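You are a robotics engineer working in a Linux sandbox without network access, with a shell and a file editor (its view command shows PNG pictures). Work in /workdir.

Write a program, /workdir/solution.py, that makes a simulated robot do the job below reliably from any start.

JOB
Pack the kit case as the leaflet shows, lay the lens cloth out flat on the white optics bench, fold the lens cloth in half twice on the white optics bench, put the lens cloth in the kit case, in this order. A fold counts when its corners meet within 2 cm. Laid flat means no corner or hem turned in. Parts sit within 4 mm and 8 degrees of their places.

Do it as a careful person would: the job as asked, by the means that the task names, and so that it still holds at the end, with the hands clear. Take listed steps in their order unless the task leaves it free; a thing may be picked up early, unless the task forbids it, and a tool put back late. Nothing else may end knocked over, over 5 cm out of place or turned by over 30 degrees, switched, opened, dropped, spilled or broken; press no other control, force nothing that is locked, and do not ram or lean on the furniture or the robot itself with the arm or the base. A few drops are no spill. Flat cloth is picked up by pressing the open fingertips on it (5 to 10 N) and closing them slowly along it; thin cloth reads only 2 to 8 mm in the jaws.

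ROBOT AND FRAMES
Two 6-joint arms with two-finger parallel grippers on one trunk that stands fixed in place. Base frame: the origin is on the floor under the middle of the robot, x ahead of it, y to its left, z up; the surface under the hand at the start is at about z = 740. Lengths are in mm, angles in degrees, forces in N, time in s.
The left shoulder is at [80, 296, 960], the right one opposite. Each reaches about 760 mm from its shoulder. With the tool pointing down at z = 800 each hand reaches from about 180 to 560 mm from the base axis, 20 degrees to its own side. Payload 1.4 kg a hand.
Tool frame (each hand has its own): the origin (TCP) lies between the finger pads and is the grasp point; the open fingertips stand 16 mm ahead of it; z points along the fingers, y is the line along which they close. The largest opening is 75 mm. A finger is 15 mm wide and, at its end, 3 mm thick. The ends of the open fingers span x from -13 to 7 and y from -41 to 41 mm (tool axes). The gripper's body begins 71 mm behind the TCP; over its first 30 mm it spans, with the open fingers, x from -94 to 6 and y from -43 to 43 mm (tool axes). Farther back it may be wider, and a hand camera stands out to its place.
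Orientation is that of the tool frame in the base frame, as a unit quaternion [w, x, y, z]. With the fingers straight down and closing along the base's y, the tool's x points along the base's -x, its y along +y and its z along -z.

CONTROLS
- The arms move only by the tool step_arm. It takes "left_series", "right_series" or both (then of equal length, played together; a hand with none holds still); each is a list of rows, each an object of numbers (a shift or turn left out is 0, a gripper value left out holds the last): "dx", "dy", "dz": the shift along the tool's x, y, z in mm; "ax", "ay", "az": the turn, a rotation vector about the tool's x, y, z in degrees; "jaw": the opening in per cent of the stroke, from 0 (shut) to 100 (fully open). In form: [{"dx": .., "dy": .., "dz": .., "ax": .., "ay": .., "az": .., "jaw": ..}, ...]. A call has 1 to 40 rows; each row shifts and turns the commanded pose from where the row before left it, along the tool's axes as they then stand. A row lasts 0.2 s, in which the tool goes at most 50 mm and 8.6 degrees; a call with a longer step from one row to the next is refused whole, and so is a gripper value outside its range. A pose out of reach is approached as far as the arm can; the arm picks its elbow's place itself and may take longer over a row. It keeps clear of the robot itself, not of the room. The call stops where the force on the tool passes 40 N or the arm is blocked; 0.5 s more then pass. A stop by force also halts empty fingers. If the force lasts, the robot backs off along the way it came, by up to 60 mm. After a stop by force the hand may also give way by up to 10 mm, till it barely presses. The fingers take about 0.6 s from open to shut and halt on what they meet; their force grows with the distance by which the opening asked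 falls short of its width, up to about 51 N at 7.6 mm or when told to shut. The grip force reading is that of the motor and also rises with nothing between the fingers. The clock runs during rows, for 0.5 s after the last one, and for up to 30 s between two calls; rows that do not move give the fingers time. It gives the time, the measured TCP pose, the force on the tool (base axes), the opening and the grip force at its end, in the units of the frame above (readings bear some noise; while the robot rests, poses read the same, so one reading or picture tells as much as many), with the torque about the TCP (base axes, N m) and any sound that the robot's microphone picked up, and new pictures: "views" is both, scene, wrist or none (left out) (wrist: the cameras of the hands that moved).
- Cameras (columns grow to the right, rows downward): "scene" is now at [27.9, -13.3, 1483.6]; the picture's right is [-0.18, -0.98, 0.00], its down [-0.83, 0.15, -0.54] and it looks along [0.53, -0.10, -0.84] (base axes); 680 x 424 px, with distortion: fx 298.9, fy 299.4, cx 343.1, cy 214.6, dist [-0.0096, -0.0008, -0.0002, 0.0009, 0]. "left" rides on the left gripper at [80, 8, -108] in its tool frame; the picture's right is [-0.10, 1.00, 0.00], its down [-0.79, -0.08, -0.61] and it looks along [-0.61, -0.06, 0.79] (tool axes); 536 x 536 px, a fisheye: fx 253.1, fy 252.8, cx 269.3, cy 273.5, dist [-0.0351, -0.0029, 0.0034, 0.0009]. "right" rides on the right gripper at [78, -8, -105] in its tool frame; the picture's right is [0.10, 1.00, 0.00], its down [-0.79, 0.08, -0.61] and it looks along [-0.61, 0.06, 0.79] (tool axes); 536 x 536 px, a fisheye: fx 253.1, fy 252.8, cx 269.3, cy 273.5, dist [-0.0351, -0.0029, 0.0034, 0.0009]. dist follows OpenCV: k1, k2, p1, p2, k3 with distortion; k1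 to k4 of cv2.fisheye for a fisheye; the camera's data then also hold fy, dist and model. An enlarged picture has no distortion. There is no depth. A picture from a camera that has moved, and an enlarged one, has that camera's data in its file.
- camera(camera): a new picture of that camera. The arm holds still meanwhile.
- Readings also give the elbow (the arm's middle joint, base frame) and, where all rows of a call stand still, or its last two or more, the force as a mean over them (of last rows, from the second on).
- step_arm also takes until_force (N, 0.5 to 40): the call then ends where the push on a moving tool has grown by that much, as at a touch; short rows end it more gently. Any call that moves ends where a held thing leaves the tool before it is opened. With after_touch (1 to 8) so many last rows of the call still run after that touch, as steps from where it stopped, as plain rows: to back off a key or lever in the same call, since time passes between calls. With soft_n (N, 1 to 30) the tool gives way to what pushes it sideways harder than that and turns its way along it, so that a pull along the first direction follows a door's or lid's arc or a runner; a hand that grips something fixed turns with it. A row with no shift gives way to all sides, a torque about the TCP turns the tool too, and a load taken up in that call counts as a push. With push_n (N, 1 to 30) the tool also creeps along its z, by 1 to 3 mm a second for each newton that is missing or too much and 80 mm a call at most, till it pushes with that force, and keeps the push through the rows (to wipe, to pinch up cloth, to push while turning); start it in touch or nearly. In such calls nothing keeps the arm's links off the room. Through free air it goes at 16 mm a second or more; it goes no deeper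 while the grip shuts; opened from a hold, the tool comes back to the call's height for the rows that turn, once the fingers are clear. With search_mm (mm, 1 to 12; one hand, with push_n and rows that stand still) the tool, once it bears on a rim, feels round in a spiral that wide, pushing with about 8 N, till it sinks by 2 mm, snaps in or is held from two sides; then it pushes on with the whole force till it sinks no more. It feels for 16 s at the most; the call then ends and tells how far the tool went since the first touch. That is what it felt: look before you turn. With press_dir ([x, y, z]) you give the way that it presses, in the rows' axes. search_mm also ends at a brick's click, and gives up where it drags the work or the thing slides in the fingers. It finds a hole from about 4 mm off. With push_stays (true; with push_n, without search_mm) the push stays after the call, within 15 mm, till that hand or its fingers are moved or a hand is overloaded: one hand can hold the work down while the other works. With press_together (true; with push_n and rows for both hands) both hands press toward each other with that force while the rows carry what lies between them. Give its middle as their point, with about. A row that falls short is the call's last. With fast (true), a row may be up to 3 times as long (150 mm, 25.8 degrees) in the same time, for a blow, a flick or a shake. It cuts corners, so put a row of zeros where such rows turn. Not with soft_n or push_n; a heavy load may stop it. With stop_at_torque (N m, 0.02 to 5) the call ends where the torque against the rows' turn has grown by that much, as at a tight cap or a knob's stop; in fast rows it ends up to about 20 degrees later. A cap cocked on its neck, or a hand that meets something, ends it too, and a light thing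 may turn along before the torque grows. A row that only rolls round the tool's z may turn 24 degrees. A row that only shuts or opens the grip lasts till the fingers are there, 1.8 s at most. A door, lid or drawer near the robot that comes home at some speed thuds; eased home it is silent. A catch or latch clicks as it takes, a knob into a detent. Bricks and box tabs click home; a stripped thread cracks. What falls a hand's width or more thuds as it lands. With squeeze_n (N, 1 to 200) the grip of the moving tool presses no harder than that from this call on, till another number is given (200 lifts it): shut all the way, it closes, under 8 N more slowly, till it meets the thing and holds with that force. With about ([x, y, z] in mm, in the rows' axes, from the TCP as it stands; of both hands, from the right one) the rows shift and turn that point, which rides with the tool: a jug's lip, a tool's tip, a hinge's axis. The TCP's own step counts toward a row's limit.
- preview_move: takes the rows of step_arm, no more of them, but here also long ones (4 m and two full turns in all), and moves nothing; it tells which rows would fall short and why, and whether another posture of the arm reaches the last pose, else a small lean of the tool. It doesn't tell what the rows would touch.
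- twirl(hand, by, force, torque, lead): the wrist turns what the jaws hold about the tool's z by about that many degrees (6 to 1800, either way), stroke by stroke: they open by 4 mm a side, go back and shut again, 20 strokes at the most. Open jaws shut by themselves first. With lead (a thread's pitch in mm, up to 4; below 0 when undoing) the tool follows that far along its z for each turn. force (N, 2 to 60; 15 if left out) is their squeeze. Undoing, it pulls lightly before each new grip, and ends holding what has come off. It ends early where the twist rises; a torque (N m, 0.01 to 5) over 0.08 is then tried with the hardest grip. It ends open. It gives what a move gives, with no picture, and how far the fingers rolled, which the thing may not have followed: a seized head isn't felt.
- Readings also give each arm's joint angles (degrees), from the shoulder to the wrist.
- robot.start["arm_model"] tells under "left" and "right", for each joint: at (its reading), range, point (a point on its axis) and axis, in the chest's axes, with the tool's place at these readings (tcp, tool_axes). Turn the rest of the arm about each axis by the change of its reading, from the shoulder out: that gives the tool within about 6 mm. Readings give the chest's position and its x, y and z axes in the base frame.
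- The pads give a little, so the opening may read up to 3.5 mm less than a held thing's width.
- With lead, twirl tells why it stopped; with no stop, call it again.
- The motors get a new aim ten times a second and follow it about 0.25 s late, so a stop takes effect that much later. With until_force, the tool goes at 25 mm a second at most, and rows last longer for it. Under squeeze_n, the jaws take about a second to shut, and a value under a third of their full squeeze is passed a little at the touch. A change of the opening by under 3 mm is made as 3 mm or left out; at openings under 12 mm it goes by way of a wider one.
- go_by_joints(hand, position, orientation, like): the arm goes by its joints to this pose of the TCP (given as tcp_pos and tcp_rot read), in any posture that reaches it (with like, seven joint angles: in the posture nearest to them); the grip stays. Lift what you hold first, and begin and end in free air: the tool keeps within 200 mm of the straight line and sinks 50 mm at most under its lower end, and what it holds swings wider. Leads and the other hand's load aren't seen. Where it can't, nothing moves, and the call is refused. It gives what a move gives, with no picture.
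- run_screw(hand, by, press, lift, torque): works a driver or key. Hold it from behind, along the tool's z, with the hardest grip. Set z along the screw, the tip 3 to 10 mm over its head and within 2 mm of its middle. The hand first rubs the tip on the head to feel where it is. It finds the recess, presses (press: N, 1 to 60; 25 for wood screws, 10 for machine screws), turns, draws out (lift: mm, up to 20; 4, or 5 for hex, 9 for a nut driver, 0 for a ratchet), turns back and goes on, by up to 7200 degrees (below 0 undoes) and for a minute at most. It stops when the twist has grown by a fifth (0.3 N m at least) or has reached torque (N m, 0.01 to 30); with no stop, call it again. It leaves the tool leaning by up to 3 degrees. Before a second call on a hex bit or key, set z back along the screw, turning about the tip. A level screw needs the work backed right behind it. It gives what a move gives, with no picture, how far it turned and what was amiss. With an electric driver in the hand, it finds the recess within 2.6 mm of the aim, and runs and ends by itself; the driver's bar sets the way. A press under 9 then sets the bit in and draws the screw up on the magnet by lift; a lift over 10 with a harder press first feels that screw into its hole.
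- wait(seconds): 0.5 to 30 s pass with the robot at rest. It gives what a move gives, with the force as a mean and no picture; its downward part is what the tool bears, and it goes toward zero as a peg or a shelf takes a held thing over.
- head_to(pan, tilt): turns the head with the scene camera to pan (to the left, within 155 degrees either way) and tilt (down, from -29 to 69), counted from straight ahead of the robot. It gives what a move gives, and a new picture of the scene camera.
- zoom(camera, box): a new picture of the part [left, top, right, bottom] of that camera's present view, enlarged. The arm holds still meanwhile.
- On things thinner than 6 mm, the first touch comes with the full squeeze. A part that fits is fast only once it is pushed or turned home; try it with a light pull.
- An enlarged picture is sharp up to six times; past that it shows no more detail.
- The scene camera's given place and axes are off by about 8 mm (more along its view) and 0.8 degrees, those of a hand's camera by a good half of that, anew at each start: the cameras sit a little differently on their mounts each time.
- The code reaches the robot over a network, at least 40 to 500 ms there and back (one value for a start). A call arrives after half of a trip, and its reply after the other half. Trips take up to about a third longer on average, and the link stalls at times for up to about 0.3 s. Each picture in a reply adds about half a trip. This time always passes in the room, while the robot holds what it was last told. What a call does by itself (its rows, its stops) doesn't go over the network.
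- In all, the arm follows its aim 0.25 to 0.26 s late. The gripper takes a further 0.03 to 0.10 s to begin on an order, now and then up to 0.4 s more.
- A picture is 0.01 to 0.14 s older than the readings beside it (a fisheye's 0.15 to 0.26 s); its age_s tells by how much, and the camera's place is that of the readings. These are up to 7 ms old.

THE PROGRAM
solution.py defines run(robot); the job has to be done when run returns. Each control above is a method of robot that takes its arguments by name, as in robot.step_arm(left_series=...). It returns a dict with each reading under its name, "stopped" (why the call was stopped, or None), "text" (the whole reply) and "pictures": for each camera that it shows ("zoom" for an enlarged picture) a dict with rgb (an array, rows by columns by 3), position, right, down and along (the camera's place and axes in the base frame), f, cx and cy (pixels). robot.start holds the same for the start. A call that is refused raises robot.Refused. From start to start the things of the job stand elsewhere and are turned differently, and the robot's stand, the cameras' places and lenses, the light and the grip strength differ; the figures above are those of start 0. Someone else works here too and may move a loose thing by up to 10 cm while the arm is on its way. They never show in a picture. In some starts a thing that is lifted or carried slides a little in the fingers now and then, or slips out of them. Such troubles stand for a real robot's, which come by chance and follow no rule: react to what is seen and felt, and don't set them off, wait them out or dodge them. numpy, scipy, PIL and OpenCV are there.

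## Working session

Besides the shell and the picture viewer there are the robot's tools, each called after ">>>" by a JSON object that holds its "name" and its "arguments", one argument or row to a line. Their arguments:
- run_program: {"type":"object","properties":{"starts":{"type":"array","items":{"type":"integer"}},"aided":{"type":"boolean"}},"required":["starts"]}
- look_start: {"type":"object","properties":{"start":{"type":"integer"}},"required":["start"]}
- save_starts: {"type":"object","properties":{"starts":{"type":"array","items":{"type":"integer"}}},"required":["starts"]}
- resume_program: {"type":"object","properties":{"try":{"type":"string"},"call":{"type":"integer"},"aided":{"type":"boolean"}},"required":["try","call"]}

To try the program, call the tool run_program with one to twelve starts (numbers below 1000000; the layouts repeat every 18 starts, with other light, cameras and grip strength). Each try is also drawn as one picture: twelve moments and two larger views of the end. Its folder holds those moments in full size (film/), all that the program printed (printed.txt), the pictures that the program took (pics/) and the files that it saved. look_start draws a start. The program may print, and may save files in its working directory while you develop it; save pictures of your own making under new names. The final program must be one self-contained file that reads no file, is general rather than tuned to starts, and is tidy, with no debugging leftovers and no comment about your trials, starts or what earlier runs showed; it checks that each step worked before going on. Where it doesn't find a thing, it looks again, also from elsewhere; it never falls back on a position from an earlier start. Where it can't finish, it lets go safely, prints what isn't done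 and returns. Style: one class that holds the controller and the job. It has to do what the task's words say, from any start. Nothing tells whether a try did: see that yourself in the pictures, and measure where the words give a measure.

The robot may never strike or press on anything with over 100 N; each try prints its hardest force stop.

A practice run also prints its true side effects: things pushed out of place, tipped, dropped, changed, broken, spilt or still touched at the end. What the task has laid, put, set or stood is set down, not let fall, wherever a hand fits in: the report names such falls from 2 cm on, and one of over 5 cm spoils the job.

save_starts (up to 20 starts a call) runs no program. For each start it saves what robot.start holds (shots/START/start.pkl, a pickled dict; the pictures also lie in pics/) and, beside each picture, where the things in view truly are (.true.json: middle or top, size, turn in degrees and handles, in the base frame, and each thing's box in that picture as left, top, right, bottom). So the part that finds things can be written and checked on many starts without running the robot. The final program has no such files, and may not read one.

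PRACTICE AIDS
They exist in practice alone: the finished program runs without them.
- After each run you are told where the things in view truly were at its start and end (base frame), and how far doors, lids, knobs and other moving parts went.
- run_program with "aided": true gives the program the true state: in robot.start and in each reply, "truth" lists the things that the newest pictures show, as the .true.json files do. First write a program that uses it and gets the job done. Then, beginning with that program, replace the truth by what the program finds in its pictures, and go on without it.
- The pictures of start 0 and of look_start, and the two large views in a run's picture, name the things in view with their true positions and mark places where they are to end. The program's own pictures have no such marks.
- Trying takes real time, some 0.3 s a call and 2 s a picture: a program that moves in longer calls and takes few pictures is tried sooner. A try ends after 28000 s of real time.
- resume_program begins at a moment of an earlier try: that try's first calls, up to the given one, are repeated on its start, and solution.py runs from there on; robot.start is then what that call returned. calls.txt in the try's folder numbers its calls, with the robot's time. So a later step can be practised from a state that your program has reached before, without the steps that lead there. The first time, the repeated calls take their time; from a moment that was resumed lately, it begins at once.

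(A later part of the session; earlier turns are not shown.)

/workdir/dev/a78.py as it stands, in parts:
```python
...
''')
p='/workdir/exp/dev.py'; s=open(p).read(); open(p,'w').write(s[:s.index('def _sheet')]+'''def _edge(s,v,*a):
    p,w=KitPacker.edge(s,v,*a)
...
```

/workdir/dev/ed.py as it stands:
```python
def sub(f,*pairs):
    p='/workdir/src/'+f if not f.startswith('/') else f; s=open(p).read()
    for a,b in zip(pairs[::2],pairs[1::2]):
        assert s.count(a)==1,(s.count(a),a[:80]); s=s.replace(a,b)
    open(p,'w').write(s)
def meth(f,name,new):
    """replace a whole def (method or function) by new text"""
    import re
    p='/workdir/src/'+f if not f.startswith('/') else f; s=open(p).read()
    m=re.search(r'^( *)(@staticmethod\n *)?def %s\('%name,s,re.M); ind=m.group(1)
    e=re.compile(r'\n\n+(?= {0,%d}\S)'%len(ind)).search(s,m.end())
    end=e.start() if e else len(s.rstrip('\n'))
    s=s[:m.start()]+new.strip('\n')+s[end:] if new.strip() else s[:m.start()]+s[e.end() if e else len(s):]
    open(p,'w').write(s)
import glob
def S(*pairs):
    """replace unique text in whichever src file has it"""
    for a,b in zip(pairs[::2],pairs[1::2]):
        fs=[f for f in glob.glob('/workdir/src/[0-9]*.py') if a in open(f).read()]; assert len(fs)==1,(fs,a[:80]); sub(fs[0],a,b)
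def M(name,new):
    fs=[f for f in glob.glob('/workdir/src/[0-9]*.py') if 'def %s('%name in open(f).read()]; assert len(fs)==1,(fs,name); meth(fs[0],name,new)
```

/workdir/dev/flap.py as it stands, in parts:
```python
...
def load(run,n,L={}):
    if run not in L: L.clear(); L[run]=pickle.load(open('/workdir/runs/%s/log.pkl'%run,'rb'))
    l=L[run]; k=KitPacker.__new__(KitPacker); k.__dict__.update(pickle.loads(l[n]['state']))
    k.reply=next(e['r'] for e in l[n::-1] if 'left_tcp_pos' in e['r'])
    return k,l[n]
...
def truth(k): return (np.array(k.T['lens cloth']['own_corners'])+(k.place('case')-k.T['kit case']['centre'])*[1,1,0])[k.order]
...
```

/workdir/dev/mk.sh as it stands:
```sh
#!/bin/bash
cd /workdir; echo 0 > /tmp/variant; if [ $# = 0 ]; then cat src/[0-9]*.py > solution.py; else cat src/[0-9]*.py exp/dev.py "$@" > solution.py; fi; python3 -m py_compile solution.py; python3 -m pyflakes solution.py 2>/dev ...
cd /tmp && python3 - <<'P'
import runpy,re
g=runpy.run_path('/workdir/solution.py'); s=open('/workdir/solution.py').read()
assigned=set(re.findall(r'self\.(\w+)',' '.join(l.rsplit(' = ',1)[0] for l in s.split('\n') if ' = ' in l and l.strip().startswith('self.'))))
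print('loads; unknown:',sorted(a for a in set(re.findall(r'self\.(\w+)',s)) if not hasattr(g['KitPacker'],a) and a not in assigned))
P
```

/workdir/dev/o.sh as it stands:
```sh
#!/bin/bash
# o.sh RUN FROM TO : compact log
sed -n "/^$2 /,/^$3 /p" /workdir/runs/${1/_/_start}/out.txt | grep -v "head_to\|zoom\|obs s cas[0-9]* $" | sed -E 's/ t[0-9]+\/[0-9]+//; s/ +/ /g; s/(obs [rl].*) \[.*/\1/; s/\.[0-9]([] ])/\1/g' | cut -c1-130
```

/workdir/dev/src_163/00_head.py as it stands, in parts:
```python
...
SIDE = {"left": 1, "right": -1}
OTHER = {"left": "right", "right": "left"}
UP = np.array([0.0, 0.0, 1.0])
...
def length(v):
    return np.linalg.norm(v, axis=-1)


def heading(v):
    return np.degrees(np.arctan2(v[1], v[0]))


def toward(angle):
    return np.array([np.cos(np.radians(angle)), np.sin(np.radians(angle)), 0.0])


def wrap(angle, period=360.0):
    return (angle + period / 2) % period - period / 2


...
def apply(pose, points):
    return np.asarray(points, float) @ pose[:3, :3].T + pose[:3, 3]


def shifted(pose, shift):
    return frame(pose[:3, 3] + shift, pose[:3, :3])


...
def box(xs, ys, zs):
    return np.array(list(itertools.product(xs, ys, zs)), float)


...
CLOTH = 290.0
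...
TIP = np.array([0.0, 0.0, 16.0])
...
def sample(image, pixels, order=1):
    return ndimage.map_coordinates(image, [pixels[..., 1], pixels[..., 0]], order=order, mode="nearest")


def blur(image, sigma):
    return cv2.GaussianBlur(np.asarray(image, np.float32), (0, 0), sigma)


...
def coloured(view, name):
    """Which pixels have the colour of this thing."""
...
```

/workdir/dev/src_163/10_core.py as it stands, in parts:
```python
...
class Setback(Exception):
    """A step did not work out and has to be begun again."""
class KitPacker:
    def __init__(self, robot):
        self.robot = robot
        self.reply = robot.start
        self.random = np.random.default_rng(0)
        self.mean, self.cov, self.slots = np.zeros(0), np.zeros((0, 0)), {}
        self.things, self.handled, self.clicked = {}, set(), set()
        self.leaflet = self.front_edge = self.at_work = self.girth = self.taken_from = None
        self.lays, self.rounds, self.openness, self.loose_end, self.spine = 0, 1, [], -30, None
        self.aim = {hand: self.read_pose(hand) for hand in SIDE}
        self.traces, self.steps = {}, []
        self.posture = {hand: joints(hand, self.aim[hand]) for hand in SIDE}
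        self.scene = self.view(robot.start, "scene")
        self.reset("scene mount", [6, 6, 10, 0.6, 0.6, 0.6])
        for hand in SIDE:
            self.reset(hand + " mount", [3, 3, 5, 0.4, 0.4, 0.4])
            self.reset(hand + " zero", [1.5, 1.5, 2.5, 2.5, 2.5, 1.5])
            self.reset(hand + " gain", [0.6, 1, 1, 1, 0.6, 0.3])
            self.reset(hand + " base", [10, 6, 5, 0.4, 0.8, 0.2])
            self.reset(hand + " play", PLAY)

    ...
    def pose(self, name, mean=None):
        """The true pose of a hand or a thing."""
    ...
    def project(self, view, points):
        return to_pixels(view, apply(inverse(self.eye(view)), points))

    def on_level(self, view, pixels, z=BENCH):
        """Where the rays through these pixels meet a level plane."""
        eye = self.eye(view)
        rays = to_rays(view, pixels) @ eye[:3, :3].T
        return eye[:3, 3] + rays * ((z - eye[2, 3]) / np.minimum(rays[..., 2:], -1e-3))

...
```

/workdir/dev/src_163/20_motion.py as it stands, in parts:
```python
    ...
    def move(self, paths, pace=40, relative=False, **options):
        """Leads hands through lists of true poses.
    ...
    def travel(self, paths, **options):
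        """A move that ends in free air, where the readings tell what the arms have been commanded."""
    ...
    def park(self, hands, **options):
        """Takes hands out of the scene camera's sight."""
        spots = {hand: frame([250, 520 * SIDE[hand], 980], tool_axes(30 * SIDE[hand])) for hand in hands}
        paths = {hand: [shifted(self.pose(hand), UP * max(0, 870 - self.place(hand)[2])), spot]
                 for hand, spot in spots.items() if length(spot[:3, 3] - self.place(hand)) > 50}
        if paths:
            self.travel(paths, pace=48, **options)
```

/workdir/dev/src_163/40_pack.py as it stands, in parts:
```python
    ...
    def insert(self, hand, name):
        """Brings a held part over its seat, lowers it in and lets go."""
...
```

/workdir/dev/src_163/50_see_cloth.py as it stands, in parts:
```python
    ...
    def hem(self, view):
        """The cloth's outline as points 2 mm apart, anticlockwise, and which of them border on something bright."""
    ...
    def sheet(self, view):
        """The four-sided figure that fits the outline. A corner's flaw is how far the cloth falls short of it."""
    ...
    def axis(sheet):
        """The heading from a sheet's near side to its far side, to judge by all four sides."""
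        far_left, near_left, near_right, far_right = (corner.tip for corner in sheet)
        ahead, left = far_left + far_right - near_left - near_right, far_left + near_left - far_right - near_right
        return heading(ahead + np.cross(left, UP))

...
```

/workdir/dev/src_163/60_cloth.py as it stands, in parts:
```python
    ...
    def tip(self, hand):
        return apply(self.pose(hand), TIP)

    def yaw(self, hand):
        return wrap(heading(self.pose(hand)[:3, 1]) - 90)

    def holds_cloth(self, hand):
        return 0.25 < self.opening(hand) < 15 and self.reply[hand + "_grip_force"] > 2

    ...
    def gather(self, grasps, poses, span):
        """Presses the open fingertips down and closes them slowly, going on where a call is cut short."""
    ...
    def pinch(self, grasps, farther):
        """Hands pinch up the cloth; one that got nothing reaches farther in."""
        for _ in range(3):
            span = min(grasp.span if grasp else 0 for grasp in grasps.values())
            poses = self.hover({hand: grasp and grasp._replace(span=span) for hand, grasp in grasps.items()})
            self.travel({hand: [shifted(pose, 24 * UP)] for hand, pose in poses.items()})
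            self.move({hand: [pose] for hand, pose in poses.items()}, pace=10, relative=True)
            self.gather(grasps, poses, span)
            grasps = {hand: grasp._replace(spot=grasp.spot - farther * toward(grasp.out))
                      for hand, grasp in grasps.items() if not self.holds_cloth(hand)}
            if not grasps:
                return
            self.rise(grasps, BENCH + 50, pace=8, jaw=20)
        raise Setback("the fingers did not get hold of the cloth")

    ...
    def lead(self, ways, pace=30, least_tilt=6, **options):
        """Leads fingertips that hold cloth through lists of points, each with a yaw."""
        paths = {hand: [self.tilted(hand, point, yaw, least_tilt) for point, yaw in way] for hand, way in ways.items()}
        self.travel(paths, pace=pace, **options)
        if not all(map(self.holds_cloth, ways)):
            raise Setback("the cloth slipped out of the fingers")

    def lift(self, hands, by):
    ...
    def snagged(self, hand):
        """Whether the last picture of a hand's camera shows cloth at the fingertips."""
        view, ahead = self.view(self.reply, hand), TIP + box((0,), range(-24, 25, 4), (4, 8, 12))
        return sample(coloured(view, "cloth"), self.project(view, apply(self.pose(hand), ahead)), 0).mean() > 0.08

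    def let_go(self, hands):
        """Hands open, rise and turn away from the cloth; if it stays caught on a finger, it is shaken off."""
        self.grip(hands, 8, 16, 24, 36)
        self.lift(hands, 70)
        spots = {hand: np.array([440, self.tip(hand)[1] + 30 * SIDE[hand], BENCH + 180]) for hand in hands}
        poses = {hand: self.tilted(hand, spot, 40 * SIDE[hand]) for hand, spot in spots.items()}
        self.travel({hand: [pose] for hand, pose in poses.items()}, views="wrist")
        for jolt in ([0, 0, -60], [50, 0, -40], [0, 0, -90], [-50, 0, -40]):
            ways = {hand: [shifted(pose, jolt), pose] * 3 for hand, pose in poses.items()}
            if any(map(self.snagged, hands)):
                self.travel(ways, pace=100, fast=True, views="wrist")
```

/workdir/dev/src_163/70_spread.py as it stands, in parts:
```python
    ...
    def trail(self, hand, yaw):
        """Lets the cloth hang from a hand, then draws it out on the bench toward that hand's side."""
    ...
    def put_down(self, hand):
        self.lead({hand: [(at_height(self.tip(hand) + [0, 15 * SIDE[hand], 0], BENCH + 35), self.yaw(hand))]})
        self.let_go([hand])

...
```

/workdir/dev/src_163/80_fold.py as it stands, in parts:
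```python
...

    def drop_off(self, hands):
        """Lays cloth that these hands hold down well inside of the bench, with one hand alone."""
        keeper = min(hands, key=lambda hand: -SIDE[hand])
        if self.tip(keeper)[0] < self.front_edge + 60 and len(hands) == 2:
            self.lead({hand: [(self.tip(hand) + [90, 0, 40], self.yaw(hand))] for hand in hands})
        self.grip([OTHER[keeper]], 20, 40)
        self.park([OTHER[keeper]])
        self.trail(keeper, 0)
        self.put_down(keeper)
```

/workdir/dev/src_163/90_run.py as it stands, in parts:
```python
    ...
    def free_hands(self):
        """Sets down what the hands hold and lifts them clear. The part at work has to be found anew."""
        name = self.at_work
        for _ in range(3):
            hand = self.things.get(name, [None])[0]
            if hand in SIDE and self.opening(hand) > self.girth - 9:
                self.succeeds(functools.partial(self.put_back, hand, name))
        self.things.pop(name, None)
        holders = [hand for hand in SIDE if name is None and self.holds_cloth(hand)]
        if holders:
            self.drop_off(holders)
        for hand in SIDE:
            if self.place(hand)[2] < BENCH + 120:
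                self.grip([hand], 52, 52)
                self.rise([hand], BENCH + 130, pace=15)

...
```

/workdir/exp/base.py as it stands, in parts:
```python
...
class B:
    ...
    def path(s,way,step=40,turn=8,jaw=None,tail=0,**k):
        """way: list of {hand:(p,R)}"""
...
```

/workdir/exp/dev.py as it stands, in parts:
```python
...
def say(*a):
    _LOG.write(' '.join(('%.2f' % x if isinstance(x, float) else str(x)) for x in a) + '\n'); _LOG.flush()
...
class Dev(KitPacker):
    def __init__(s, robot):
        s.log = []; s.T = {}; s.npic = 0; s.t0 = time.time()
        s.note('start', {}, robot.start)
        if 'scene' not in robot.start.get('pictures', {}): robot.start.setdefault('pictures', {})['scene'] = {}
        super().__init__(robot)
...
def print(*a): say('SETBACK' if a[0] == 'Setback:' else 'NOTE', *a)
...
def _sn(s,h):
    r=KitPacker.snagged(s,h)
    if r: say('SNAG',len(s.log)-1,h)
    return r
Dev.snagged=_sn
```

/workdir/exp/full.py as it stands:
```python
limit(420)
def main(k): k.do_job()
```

View /workdir/dev/m.png

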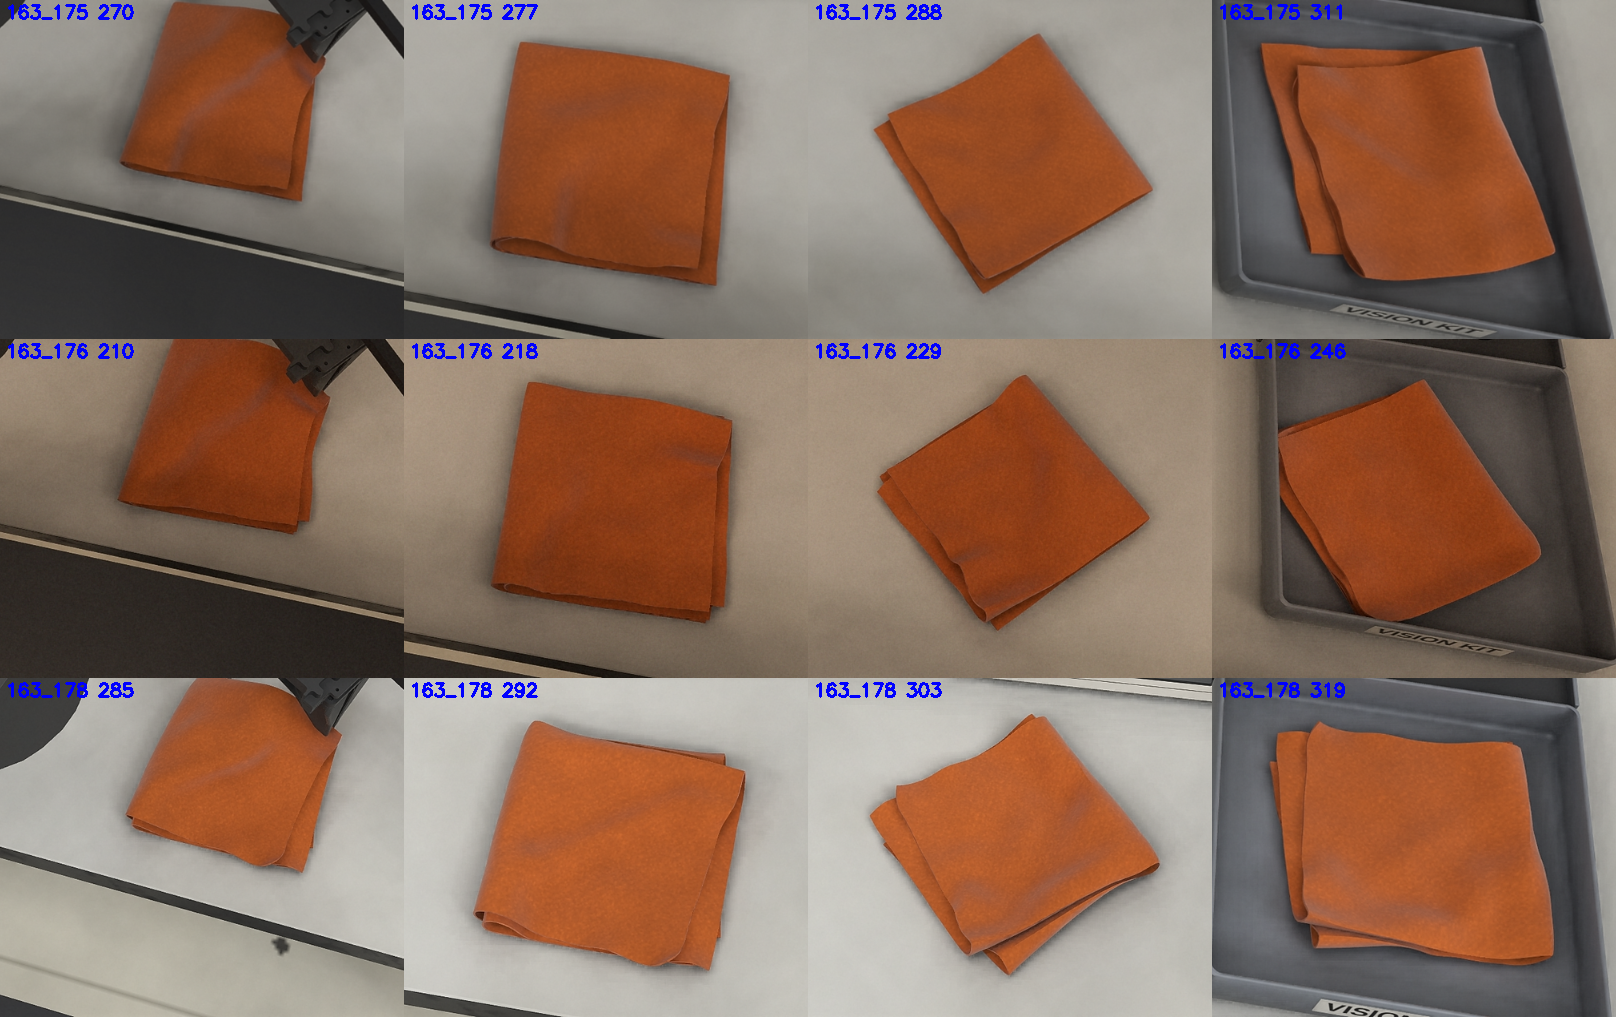

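```bash
cd /workdir && ls runs/163_start167/pics | grep png | tr '\n' ' ' | sed 's/.png//g' | cut -c900-2200; echo; sed -n '120,190p' runs/163_start167/calls.txt | awk '{printf "%s:%s:%s ", $1,$2,substr($4,1,1)}'; ls runs/163_start167/film runs/163_start167
```

```text
272_scene 273_scene 274_scene 275_scene 276_scene 277_scene 278_scene 279_scene 280_scene 281_scene 282_scene 283_scene 284_scene 285_scene 286_scene 287_scene 288_scene 289_scene 290_scene 291_scene 292_scene 293_scene 

120:277.5:h 121:277.9:z 122:281.4:s 123:282.4:s 124:283.8:s 125:285.1:s 126:289.5:s 127:290.9:s 128:295.9:s 129:300.5:s 130:301.8:h 131:302.2:z 132:307.2:s 133:308.1:s 134:309.5:s 135:310.7:s 136:314.9:s 137:316.2:s 138:319.1:s 139:320.4:s 140:321.6:s 141:323.2:s 142:326.3:s 143:331.4:s 144:334.0:s 145:335.8:s 146:340.0:s 147:343.1:s 148:344.4:h 149:344.8:z 150:349.1:s 151:352.4:s 152:356.2:s 153:358.0:s 154:359.2:s 155:363.1:s 156:364.9:s 157:368.0:s 158:369.3:h 159:369.7:z 160:374.1:s 161:377.4:s 162:382.6:s 163:384.0:s 164:385.0:s 165:386.4:s 166:387.5:s 167:391.8:s 168:393.2:s 169:396.2:s 170:397.4:s 171:400.4:s 172:405.6:s 173:407.4:s 174:409.0:s 175:413.2:s 176:416.4:s 177:417.6:h 178:418.0:z 179:422.4:s 180:425.9:s 181:429.7:s 182:431.3:s 183:434.7:s 184:436.3:s 185:439.7:s 186:441.0:h 187:441.4:z 188:445.4:s 189:446.9:s 190:449.9:s runs/163_start167:
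calls.txt
film
film.png
pics
printed.txt
solution.py

runs/163_start167/film:
00_0s.png
01_77s.png
02_132s.png
03_265s.png
04_440s.png
05_533s.png
06_545s.png
07_553s.png
08_565s.png
09_577s.png
10_581s.png
11_585s.png
```

View /workdir/runs/163_start167/film.png

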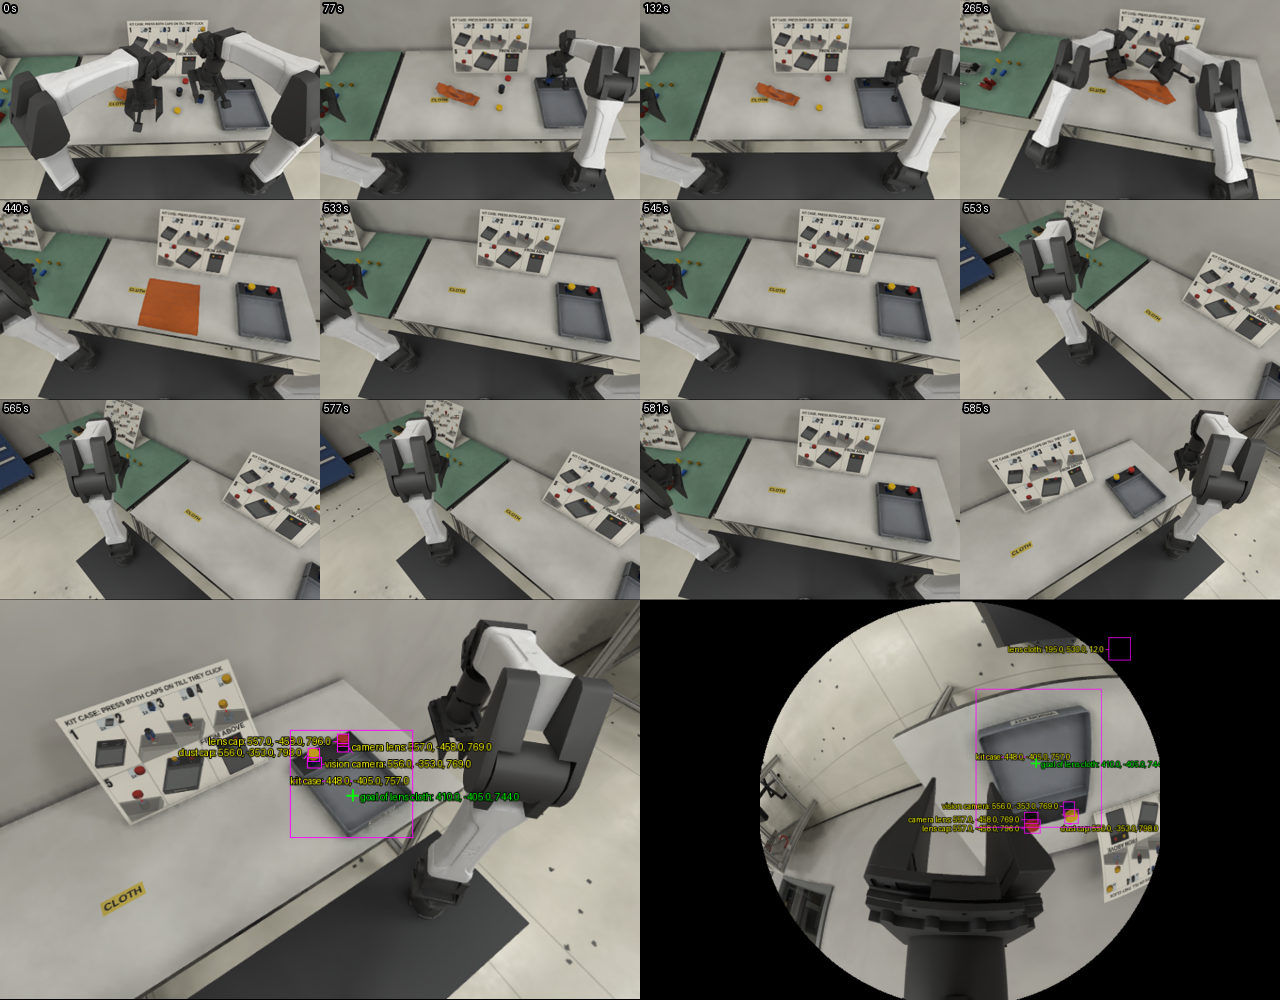

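```bash
cd /workdir && sed 's/420/260/' exp/full.py > exp/full260.py && dev/mk.sh exp/full260.py; cat dev/flap.py | head -30; cat dev/padv.py
```

```text
loads; unknown: []
import sys,pickle,glob,re
exec(''.join(open(f).read() for f in sorted(glob.glob('/workdir/src/[0-9]*.py'))))
np.set_printoptions(precision=0,suppress=True)
def load(run,n,L={}):
    if run not in L: L.clear(); L[run]=pickle.load(open('/workdir/runs/%s/log.pkl'%run,'rb'))
    l=L[run]; k=KitPacker.__new__(KitPacker); k.__dict__.update(pickle.loads(l[n]['state']))
    k.reply=next(e['r'] for e in l[n::-1] if 'left_tcp_pos' in e['r'])
    return k,l[n]
def top(k,v,at,sc=4,size=(400,400),marks=True):
    H,W=size; u=k.project(v,grid(at[0]-(np.arange(H)-H/2)/sc,at[1]-(np.arange(W)-W/2)/sc,742)).astype(np.float32)
    im=cv2.remap(v['rgb'][...,::-1].copy(),u[...,0],u[...,1],cv2.INTER_CUBIC); px=lambda p:(int(W/2-(p[1]-at[1])*sc),int(H/2-(p[0]-at[0])*sc))
    return im,px
def truth(k): return (np.array(k.T['lens cloth']['own_corners'])+(k.place('case')-k.T['kit case']['centre'])*[1,1,0])[k.order]
if __name__=='__main__':
    ims=[]
    for run in sys.argv[1:]:
        t=open('/workdir/runs/%s/out.txt'%run).read().split('\n'); i=[j for j,l in enumerate(t) if 'NOTE sight' in l][0]; n=int(t[i-1].split()[1])
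        k,e=load(run,n); v=k.view(e['r'],'scene','zoom'); c=truth(k); im,px=top(k,v,c.mean(0),3)
        for i,p in enumerate(c): cv2.circle(im,px(k.on_level(v,k.project(v,p),742)),3,[(255,0,0),(0,255,0),(255,255,0),(255,0,255)][i],-1)
        cv2.putText(im,run,(5,20),0,.6,(255,0,0),2); ims.append(im)
    while len(ims)%4: ims.append(ims[0]*0)
    cv2.imwrite('/workdir/dev/m.png',np.vstack([np.hstack(ims[i:i+4]) for i in range(0,len(ims),4)]))
exec(open('/workdir/dev/flap.py').read().split("if __name")[0])
import os
for d in sorted(sum([glob.glob('/workdir/runs/%s*'%a) for a in sys.argv[1:]],[])):
    run=os.path.basename(d)
    for m in re.finditer(r'^CLOTH (\d+) open 0\.(2[4-9]|3[0-2]).* seen',open(d+'/out.txt').read(),re.M):
        n=int(m.group(1)); k,e=load(run,n)
        if not hasattr(k,'order'): continue
        c=truth(k); mx=length(c[:,None]-c).max()
        if mx>70: continue
        v=k.view(e['r'],'scene','zoom'); P=k.hem(v)[0]; sh=k.sheet(v); mid=np.mean([q.tip for q in sh],0); out=heading(c.mean(0)-mid); out+=wrap(k.axis(sh)+45-out,90)
        A=np.array([toward(out-45),toward(out+45),UP]); r=(c-c[3])@A.T
        print('%s@%d max %.0f'%(run.replace('start',''),n,mx),' '.join('(%3.0f %3.0f %2.0f)'%tuple(x) for x in r[:3]),'z0 %.0f'%(c[3,2]-740),'out %.0f'%out,'T'*int(k.over_tray(P,20)))
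```

>>> {"name": "run_program", "arguments": {
  "starts": [167],
  "aided": true
}}

```text
start 167: the program ran to its end; ended at 560 s after 250 calls; force stops 0; side effects: none; picture: runs/164_start167/film.png
truly, at the start (base frame, mm): vision camera middle [475.0, -211.0, 765.0], turned -106.0 degrees; camera lens middle [523.0, -100.0, 765.0], turned -37.0 degrees; dust cap middle [416.0, -83.0, 748.0], turned -168.0 degrees; lens cap middle [610.0, -145.0, 748.0], turned 8.0 degrees; lens cloth middle [503.0, 167.0, 760.0], its own corners [[509.0, 248.0, 741.0], [516.0, 155.0, 741.0], [483.0, 16.0, 741.0], [534.0, 175.0, 784.0]], 20% lying open; white optics bench top [555.0, -80.0, 740.0], turned -90.0 degrees; kit case top [410.0, -405.0, 744.0], turned -90.0 degrees; kit case middle [448.0, -405.0, 757.0], turned -90.0 degrees; leaflet middle [750.0, -41.0, 873.0], turned -91.0 degrees
truly, at the end (base frame, mm): vision camera middle [556.0, -352.0, 769.0], turned -91.0 degrees; camera lens middle [556.0, -459.0, 769.0], turned -71.0 degrees; dust cap middle [556.0, -352.0, 798.0], turned 148.0 degrees; lens cap middle [556.0, -459.0, 796.0], turned -22.0 degrees; lens cloth middle [423.0, -418.0, 749.0], its own corners [[476.0, -331.0, 754.0], [470.0, -339.0, 753.0], [476.0, -342.0, 757.0], [478.0, -329.0, 745.0]], 26% lying open; white optics bench top [555.0, -80.0, 740.0], turned -90.0 degrees; kit case top [410.0, -405.0, 744.0], turned -90.0 degrees; kit case middle [448.0, -405.0, 757.0], turned -90.0 degrees; small carriage middle [395.0, 860.0, 767.0], turned -98.0 degrees
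```

```bash
cd /workdir; grep -E "NOTE pinch|SETBACK" runs/164_start167/out.txt | cut -c1-150; python3 - <<'P'
import pickle,glob,numpy as np
for d in sorted(glob.glob('/workdir/runs/16[24]_*')):
    L=pickle.load(open(d+'/log.pkl','rb')); o=[]
    for h in('left','right'):
        a=np.array([(e['r'][h+'_opening'],e['r'][h+'_grip_force']) for e in L if h+'_opening' in e['r']])
        a=a[a[:,0]<8]; em=a[a[:,0]<=.25]; ho=a[a[:,0]>.25]
        o.append('%s empty %.1f..%.1f F%.1f-%.1f | held %.1f F%.1f-%.1f'%(h[0],em[:,0].min(),em[:,0].max(),em[:,1].min(),em[:,1].max(),ho[:,0].min(),ho[:,1].min(),ho[:,1].max()))
    print(d[-3:],*o)
P
ls runs/163_start167/pics | grep png | tr '\n' ' ' | sed 's/.png//g' | cut -c480-900; sed -n '187,225p' runs/163_start167/calls.txt | awk '{printf "%s:%s:%s ", $1,$2,substr($4,1,1)}'
```

```text
NOTE pinch 116 l [486  26 743] yaw 11 tilt 6 op 1.9
NOTE pinch 126 r [434 -26 745] yaw 64 tilt 7 op 2.6
NOTE pinch 144 l [353  22 746] yaw -77 tilt 18 op 2.2 r [ 394 -155  745] yaw 103 tilt 18 op 1.5
NOTE pinch 166 l [311 185 743] yaw -90 tilt 10 op 2.6 r [308 -41 745] yaw 90 tilt 10 op 0.7
NOTE pinch 192 l [451 155 741] yaw -95 tilt 0 op 2.2 r [ 432 -111  743] yaw 86 tilt 0 op 2.2
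NOTE pinch 242 r [431 -54 744] yaw -2 tilt 4 op 2.6
155 l empty 0.0..0.0 F45.4-46.4 | held 1.9 F36.2-60.8 r empty 0.0..0.0 F1.1-46.6 | held 2.3 F13.7-60.3
156 l empty 0.0..0.0 F0.2-42.2 | held 1.2 F16.5-54.3 r empty 0.0..0.0 F2.6-42.0 | held 1.7 F32.7-54.1
157 l empty 0.0..0.0 F38.3-42.4 | held 1.6 F53.5-54.7 r empty 0.0..0.0 F23.7-41.7 | held 1.8 F12.5-54.4
158 l empty 0.0..0.0 F40.2-41.6 | held 1.7 F15.9-53.6 r empty 0.0..0.0 F36.2-41.3 | held 1.7 F1.6-53.4
159 l empty 0.0..0.0 F40.9-44.1 | held 1.0 F25.5-44.2 r empty 0.0..0.0 F38.5-44.0 | held 1.8 F17.9-57.0
160 l empty 0.0..0.0 F36.2-41.6 | held 1.7 F0.0-53.6 r empty 0.0..0.0 F34.4-41.5 | held 0.7 F6.8-53.7
161 l empty 0.0..0.0 F40.9-45.1 | held 1.8 F11.1-38.7 r empty 0.0..0.0 F41.7-41.8 | held 1.7 F18.3-49.5
162 l empty 0.0..0.0 F34.8-39.8 | held 1.5 F0.1-51.7 r empty 0.0..0.0 F22.3-39.8 | held 0.4 F0.0-51.5
163 l empty 0.0..0.0 F42.7-43.2 | held 2.0 F32.2-42.2 r empty 0.0..0.0 F36.7-43.4 | held 2.0 F0.1-51.9
164 l empty 0.0..0.0 F42.7-46.8 | held 1.4 F47.8-60.8 r empty 0.0..0.0 F30.8-44.7 | held 1.8 F6.6-60.3
165 l empty 0.0..0.0 F38.7-43.8 | held 1.4 F0.3-56.4 r empty 0.0..0.0 F38.2-43.7 | held 1.4 F0.7-56.2
166 l empty 0.0..0.0 F37.9-40.7 | held 1.0 F0.0-52.4 r empty 0.0..0.0 F27.3-40.7 | held 0.3 F0.1-52.6
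167 l empty 0.0..0.0 F40.1-42.3 | held 1.9 F6.1-54.4 r empty 0.0..0.0 F20.4-42.2 | held 0.7 F9.5-54.5
99_right 100_right 101_right 104_right 106_right 108_zoom 116_right 117_zoom 119_scene 120_zoom 130_scene 131_zoom 146_left 146_right 148_scene 149_zoom 159_scene 160_zoom 176_left 176_right 179_scene 180_zoom 181_left 190_scene 191_zoom 192_left 194_left 194_right 208_left 208_right 211_scene 212_zoom 213_left 221_scene 222_zoom 228_scene 229_zoom 243_scene 244_zoom 267_scene 268_scene 269_scene 270_scene 271_scene 2
187:441.4:z 188:445.4:s 189:446.9:s 190:449.9:s 191:451.5:s 192:454.7:s 193:455.9:h 194:456.3:z 195:460.9:s 196:461.9:s 197:463.2:s 198:464.6:s 199:470.4:s 200:471.9:s 201:475.3:s 202:476.7:s 203:480.9:s 204:482.4:s 205:487.8:s 206:492.0:s 207:493.3:h 208:493.7:z 209:496.1:s 210:497.0:s 211:498.4:s 212:499.6:s 213:503.9:s 214:505.7:s 215:506.7:s 216:507.7:s 217:509.1:s 218:510.0:s 219:513.8:s 220:515.6:s 221:516.6:s 222:517.5:s 223:518.9:s 224:519.9:s 225:524.7:s 
```

```bash
cd /workdir && python3 - <<'P'
import cv2,numpy as np
ims=[]
for f in '131_zoom 149_zoom 160_zoom 180_zoom 191_zoom 212_zoom 229_zoom 244_zoom'.split():
    im=cv2.resize(cv2.imread('runs/163_start167/pics/%s.png'%f),(408,254)); cv2.putText(im,f,(5,18),0,.6,(255,0,0),2); ims.append(im)
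cv2.imwrite('dev/m.png',np.vstack([np.hstack(ims[:4]),np.hstack(ims[4:])]))
P
sed -n '225,234p' runs/163_start167/calls.txt | awk '{printf "%s:%s:%s ", $1,$2,substr($4,1,1)}'
```

```text
225:524.7:s 226:526.4:s 227:527.8:s 228:529.8:s 229:531.8:s 230:533.0:h 231:534.8:h 232:537.1:h 233:539.0:h 234:540.8:h 
```

View /workdir/dev/m.png

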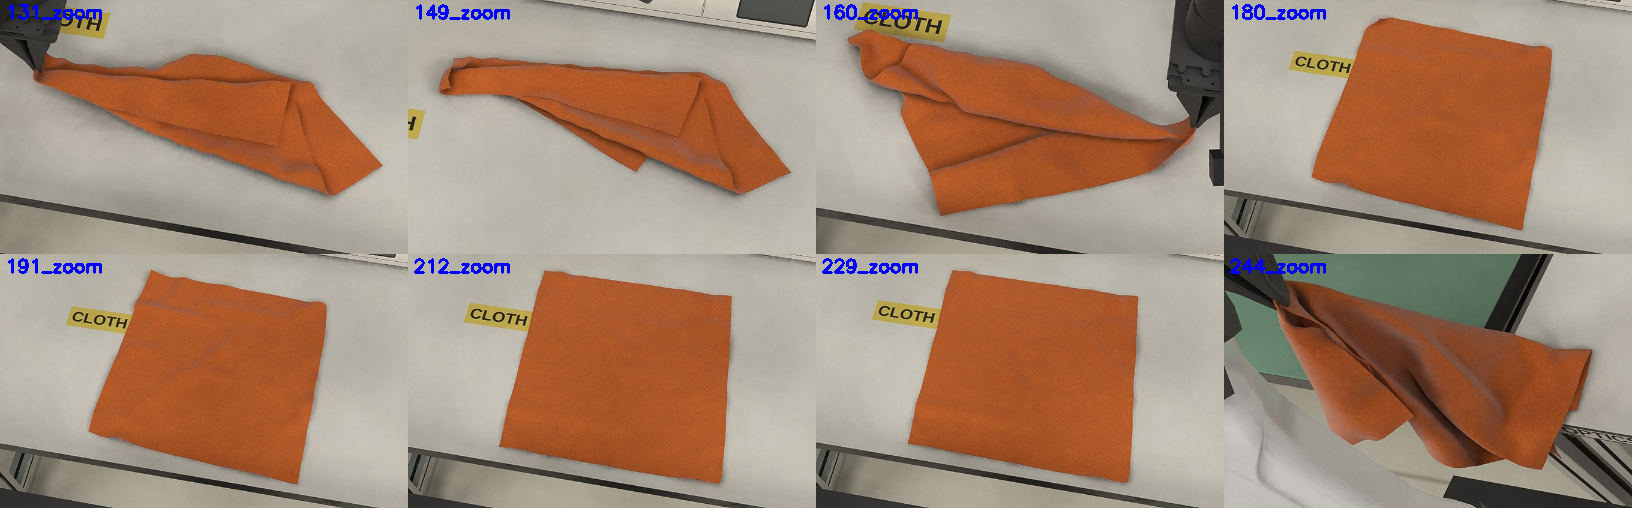

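```bash
cd /workdir; python3 - <<'P'
import pickle,glob,numpy as np,re
n=0;first=[]
for d in sorted(glob.glob('/workdir/runs/15[349]_*')+glob.glob('/workdir/runs/16[24]_*')):
    t=open(d+'/out.txt').read(); L=None
    for m in re.finditer(r'^NOTE pinch (\d+) (.*)',t,re.M):
        i=int(m.group(1))
        for h in re.findall(r'([lr]) \[',m.group(2)):
            ops=[]
            for j in range(i,i+25):
                mm=re.search(r'^%d t\S+ %s .* op (\S+)'%(j,h),t,re.M)
                if mm:
                    if float(mm.group(1))>8: break
                    ops.append(float(mm.group(1)))
            n+=1
            if ops and min(ops)<1.05: print(d[-12:].replace('start',''),i,h,ops[:12])
print(n)
P
```

```text
153_106 114 l [1.8, 1.4, 1.4, 1.4, 1.4, 0.7, 0.7, 0.7, 0.7, 0.7]
153_106 149 r [0.4, 0.4, 0.4, 0.4, 0.4, 0.4]
153_110 303 l [2.0, 2.0, 2.0, 0.0]
154_115 158 l [1.2, 0.8, 0.8, 0.8, 0.8]
159_140 186 r [0.8, 0.7, 0.7, 0.7, 0.7]
159_140 252 l [1.6, 1.6, 1.5, 1.5, 1.5, 1.4, 0.0]
159_140 252 r [1.5, 1.5, 0.7, 0.7, 0.7, 0.7, 0.7, 0.7, 0.7, 0.7, 0.7]
159_143 200 r [0.6, 0.6, 0.6, 0.6, 0.6, 0.6, 0.6]
159_143 320 l [0.9, 0.6, 0.6, 0.6, 0.6, 0.6, 0.6]
159_143 379 r [0.6, 0.6, 0.6, 0.6, 0.9, 0.9]
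159_145 151 r [1.1, 1.1, 0.8, 0.8, 0.8, 0.8, 0.8]
159_146 142 l [0.6, 0.3, 0.3, 0.3, 0.0]
159_146 220 r [1.5, 1.2, 0.9, 0.9, 0.9, 0.9]
159_146 275 l [0.6, 0.0, 0.0]
159_146 354 r [0.3, 0.3, 0.3, 0.3, 0.3, 0.3]
159_148 244 l [1.9, 1.9, 1.9, 1.9, 1.9, 0.0]
159_148 244 r [0.5, 0.5, 0.5, 0.5, 0.5, 0.5, 0.5, 0.5, 0.5, 0.5]
159_148 295 r [1.7, 1.7, 0.5, 0.5, 0.5]
159_154 411 l [0.4, 0.4, 0.4, 0.4, 0.4]
162_159 161 l [1.1, 1.1, 1.0, 1.0, 1.0, 1.0, 1.0]
162_160 329 r [0.7, 0.7, 0.7, 0.7, 0.7, 0.7]
162_162 197 r [1.1, 1.1, 1.1, 1.1, 0.7, 0.7]
162_166 146 l [1.0, 1.0, 1.0, 1.0, 1.0, 1.0]
164_167 166 r [0.7, 0.7, 0.7, 0.7, 0.7, 0.7]
652
```

```bash
cd /workdir && for a in "153_110 305 314" "159_140 257 266" "159_146 145 156" "159_146 276 283" "159_148 248 258"; do echo "== $a"; dev/o.sh $a | grep -v -E "obs|NOTE" | cut -c1-110 | awk '{$2=$2};1' | sed 's/yaw.*F \[/F [/' | head -14 | tr '\n' ';' ; echo; done
```

```text
== 153_110 305 314
305 l [ 325 142 1068] F [-1 0 -2] op 2;305 r [ 327 -99 1066] F [ 0 0 -3] op 2;306 l [ 324 154 1070] F [ 1 -1 0] op 0 stopped in row 2 (left hand): the held thing left the t;306 r [ 325 -111 1068. ] F [ 1 -1 -1] op 2 stopped in row 2 (left hand): the held thing left th;SETBACK Setback: the move was stopped: stopped in row 2 (left hand): the held thing left the tool; the command;307 l [ 324 154 1070] F [-1 1 0] op 40;308 l [248 518 982. ] F [-1 0 0] op 40;309 r [ 324 -111 1112] F [ 0 -1 -2] op 2;310 r [ 378 321 1156] F [-1 -1 -1] op 2;311 r [389 -86 818] F [0 1 2] op 2;312 r [ 391 -100 797] F [1 2 1] op 2;313 r [ 389 -101 795] F [ 0 -1 1] op 35;314 r [ 388 -101 864] F [ 1 0 -1] op 35;
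== 159_140 257 266
257 l [192. 144 973] F [ 0 -2 0] op 1;257 r [192 -98 970] F [1 0 0] op 0;258 l [534 147 799] F [ 0 1 -1] op 0 stopped in row 23 (left hand): the held thing left the to;258 r [ 536 -104 799. ] F [ 0 0 -1] op 0 stopped in row 23 (left hand): the held thing left the;SETBACK Setback: the move was stopped: stopped in row 23 (left hand): the held thing left the tool; the comman;259 l [534 147 799] F [ 0 -1 0] op 40;260 l [249 520 980] F [-1 -1 -1] op 40;261 r [ 536 -105 846] F [-1 -1 -1] op 0;262 r [ 382 316 1155] F [0 0 0] op 0;263 r [389. -89 817] F [ 1 0 -1] op 0;264 r [ 391 -102 796] F [1 0 0] op 0;265 r [ 391 -102 796] F [0 0 0] op 36;266 r [ 390 -103 865] F [ 0 0 -1] op 36;
== 159_146 145 156
145 l [ 326 139 1069] F [0 0 1] op 0;145 r [ 326 -103. 1071] F [0 1 1] op 2;146 l [ 326 144. 1071] F [ 1 -3 0] op 0;146 r [ 326. -106 1072] F [0 3 0] op 2;147 l [ 209 144 1042] F [0 0 0] op 0 stopped in row 8 (left hand): the held thing left the too;147 r [ 212. -108 1045] F [2 1 2] op 2 stopped in row 8 (left hand): the held thing left the to;SETBACK Setback: the move was stopped: stopped in row 8 (left hand): the held thing left the tool; the command;148 l [ 209 144 1042] F [ 0 -1 0] op 39;149 l [247 517 978] F [ 0 -1 0] op 39;150 r [ 211 -110 1091] F [-1 0 -2] op 2;151 r [ 376 319 1157] F [0 1 0] op 2;152 r [387 -86 816] F [2 2 0] op 2;153 r [389 -96 797] F [0 1 1] op 2;154 r [388 -98 795] F [2 1 0] op 36;
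== 159_146 276 283
276 l [301 129 808] F [ 0 0 -1] op 0;276 r [ 307 -101 807] F [ 0 0 -1] op 1;277 l [ 325 137 1065] F [1 0 1] op 0;277 r [ 323 -96 1066] F [1 1 0] op 1;SETBACK Setback: the cloth slipped out of the fingers;278 l [ 325 137 1067] F [0 0 0] op 40;279 l [246 518 978. ] F [-1 -1 -1] op 40;280 r [ 319 -100 1115] F [-1 -1 -2] op 1;281 r [ 379 311 1151] F [2 4 1] op 1;282 r [387 -90 816] F [2 2 0] op 1;283 r [ 388 -105 796] F [1 1 0] op 1;
== 159_148 248 258
248 l [ 324 186 1071] F [ 1 -2 1] op 1;248 r [ 329 -69 1070. ] F [0 3 0] op 0;249 l [195 190 972] F [ 0 0 -1] op 0 stopped in row 12 (left hand): the held thing left the to;249 r [194 -61 971. ] F [0 0 0] op 0 stopped in row 12 (left hand): the held thing left the tool;SETBACK Setback: the move was stopped: stopped in row 12 (left hand): the held thing left the tool; the comman;250 l [195 189 972] F [ 0 -1 0] op 40;251 l [247 517 980] F [-2 -2 -1] op 40;252 r [ 194 -62 1017] F [0 0 0] op 0;253 r [ 381. 315 1159] F [ 0 -1 -1] op 0;254 r [388 -88. 817] F [2 1 0] op 0;255 r [ 390 -100 797] F [0 0 1] op 0;256 r [ 390 -100 797] F [0 0 0] op 35;257 r [ 387 -101 865] F [-1 -1 -1] op 35;258 r [ 250 -519 980] F [ 0 2 -2] op 35;
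```

```bash
cd /workdir && cat > /tmp/e.py <<'EOF'
import sys; sys.path.insert(0,'/workdir/dev')
from ed import *
S('''        self.travel(paths, pace=pace, **options)
        if not all(map(self.holds_cloth, ways)):
            raise Setback("the cloth slipped out of the fingers")
''','''        self.travel(paths, pace=pace, **options)
''',
'"""Leads fingertips that hold cloth through lists of points, each with a yaw."""',
'"""Leads fingertips that hold cloth through lists of points, each with a yaw; a slip stops the move."""',
'''            self.gather(grasps, poses, span)
''','''            self.holders.update(grasps)
            self.gather(grasps, poses, span)
''',
'self.things, self.handled, self.clicked = {}, set(), set()','self.things, self.handled, self.clicked, self.holders = {}, set(), set(), set()',
'''        holders = [hand for hand in SIDE if name is None and self.holds_cloth(hand)]
        if holders:
            self.drop_off(holders)
''','''        if self.holders:
            self.drop_off()
''',
'''            if any(map(self.snagged, hands)):
                self.travel(ways, pace=100, fast=True, views="wrist")
''','''            if max(map(self.cloth_at_tips, hands)) > 0.08:
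                self.travel(ways, pace=100, fast=True, views="wrist")
        self.holders -= set(hands)
''')
M('snagged','''
    def cloth_at_tips(self, hand):
        """How much of the space at a hand's fingertips is cloth in the last picture of its camera."""
        view, ahead = self.view(self.reply, hand), TIP + box((0,), range(-24, 25, 4), (4, 8, 12))
        return sample(coloured(view, "cloth"), self.project(view, apply(self.pose(hand), ahead)), 0).mean()
''')
M('drop_off','''
    def drop_off(self):
        """Lays the cloth down well inside of the bench. One layer in the jaws may read as none, so cameras help."""
        inward = max(self.front_edge + 100 - min(self.tip(hand)[0] for hand in self.holders), 0)
        poses = {hand: shifted(self.pose(hand), [inward, 0, 0]) for hand in self.holders}
        self.travel({hand: [shifted(pose, np.clip(900 - pose[2, 3], 0, 40) * UP)] for hand, pose in poses.items()},
                    views="wrist")
        *others, keeper = sorted(self.holders, key=lambda hand: self.holds_cloth(hand) + self.cloth_at_tips(hand))
        if others:
            self.let_go(others)
        self.park([OTHER[keeper]])
        self.trail(keeper, 0)
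        self.put_down(keeper)
''')
EOF
python3 /tmp/e.py && python3 - <<'P'
s=open('/workdir/exp/dev.py').read()
s=s.replace("""    r=KitPacker.snagged(s,h)
    if r: say('SNAG',len(s.log)-1,h)""","""    r=KitPacker.cloth_at_tips(s,h)
    if r>.08: say('SNAG',len(s.log)-1,h,r)""").replace('Dev.snagged=_sn','Dev.cloth_at_tips=_sn')
open('/workdir/exp/dev.py','w').write(s)
P
cat > dev/padset.py <<'EOF'
exec(open('/workdir/dev/flap.py').read().split("if __name")[0])
import os
F='/workdir/dev/padset.pkl'; D=pickle.load(open(F,'rb')) if os.path.exists(F) else {}
for d in sorted(sum([glob.glob('/workdir/runs/%s_*'%a) for a in sys.argv[1:]],[])):
    run=os.path.basename(d)
    if not os.path.exists(d+'/log.pkl'): continue
    for m in re.finditer(r'^CLOTH (\d+) open 0\.(2[4-9]|3[0-2]).* seen',open(d+'/out.txt').read(),re.M):
        n=int(m.group(1)); k,e=load(run,n)
        if not hasattr(k,'order'): continue
        c=truth(k); mx=length(c[:,None]-c).max()
        if mx>70: continue
        v=k.view(e['r'],'scene','zoom'); st={a:b for a,b in k.__dict__.items() if a!='reply'}; st['reply']={a:b for a,b in k.reply.items() if a!='pictures'}
        D['%s@%d'%(run.replace('start',''),n)]=(st,v,c)
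pickle.dump(D,open(F,'wb')); print(len(D))
EOF
python3 dev/padset.py 141 144 148 153 154 159 162 164; nproc
```

```text
167
2
```

```bash
cd /workdir && cat > dev/lay1.py <<'EOF'
exec(open('/workdir/dev/flap.py').read().split("if __name")[0])
D=pickle.load(open('/workdir/dev/padset.pkl','rb'))
def item(key):
    st,v,c=D[key]; k=KitPacker.__new__(KitPacker); k.__dict__.update(st); v=dict(v)
    sh=k.sheet(v); mid=np.mean([q.tip for q in sh],0); out=heading(c.mean(0)-mid); out+=wrap(k.axis(sh)+45-out,90)
    return k,v,c,sh,mid,out
def rect(k,v,out,sc=2,size=100):
    P=k.hem(v)[0]; tip=P[np.argmax(P@toward(out))]; a,b=toward(out+135),toward(out-135); r=np.arange(-20,size-20,1/sc)
    G=tip+r[:,None,None]*a+r[None,:,None]*b; u=k.project(v,G)
    return G,u,lambda p:(int(((p-tip)@b+20)*sc),int(((p-tip)@a+20)*sc))
if __name__=='__main__':
    ims=[]; keys=[q for q in D if 19<length(D[q][2][:,None]-D[q][2]).max()<45]; print(len(keys))
    for key in keys[::-1][int(sys.argv[1])::2][:20]:
        k,v,c,sh,mid,out=item(key); G,u,px=rect(k,v,out); u32=u.astype(np.float32)
        im=cv2.remap(v['rgb'][...,::-1].copy(),u32[...,0],u32[...,1],cv2.INTER_CUBIC)
        L=np.log(sample(v['rgb'].astype(np.float32)@np.float32([.5,.4,.1]),u)+5)
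        g=ndimage.gaussian_gradient_magnitude(L-blur(L,5),1.2)
        e=cv2.cvtColor(np.clip(g/0.02*255,0,255).astype(np.uint8),cv2.COLOR_GRAY2BGR)
        for i,p in enumerate(c): cv2.circle(im,px(k.on_level(v,k.project(v,p),742)),2,[(255,0,0),(0,255,0),(255,255,0),(255,0,255)][i],-1)
        cv2.putText(im,'%s %.0f'%(key,length(c[:,None]-c).max()),(2,195),0,.5,(255,255,255),1); ims.append(np.hstack([im,e]))
    while len(ims)%4: ims.append(ims[0]*0)
    cv2.imwrite('/workdir/dev/m.png',np.vstack([np.hstack(ims[i:i+4]) for i in range(0,len(ims),4)]))
EOF
python3 dev/lay1.py 0
```

```text
64
```

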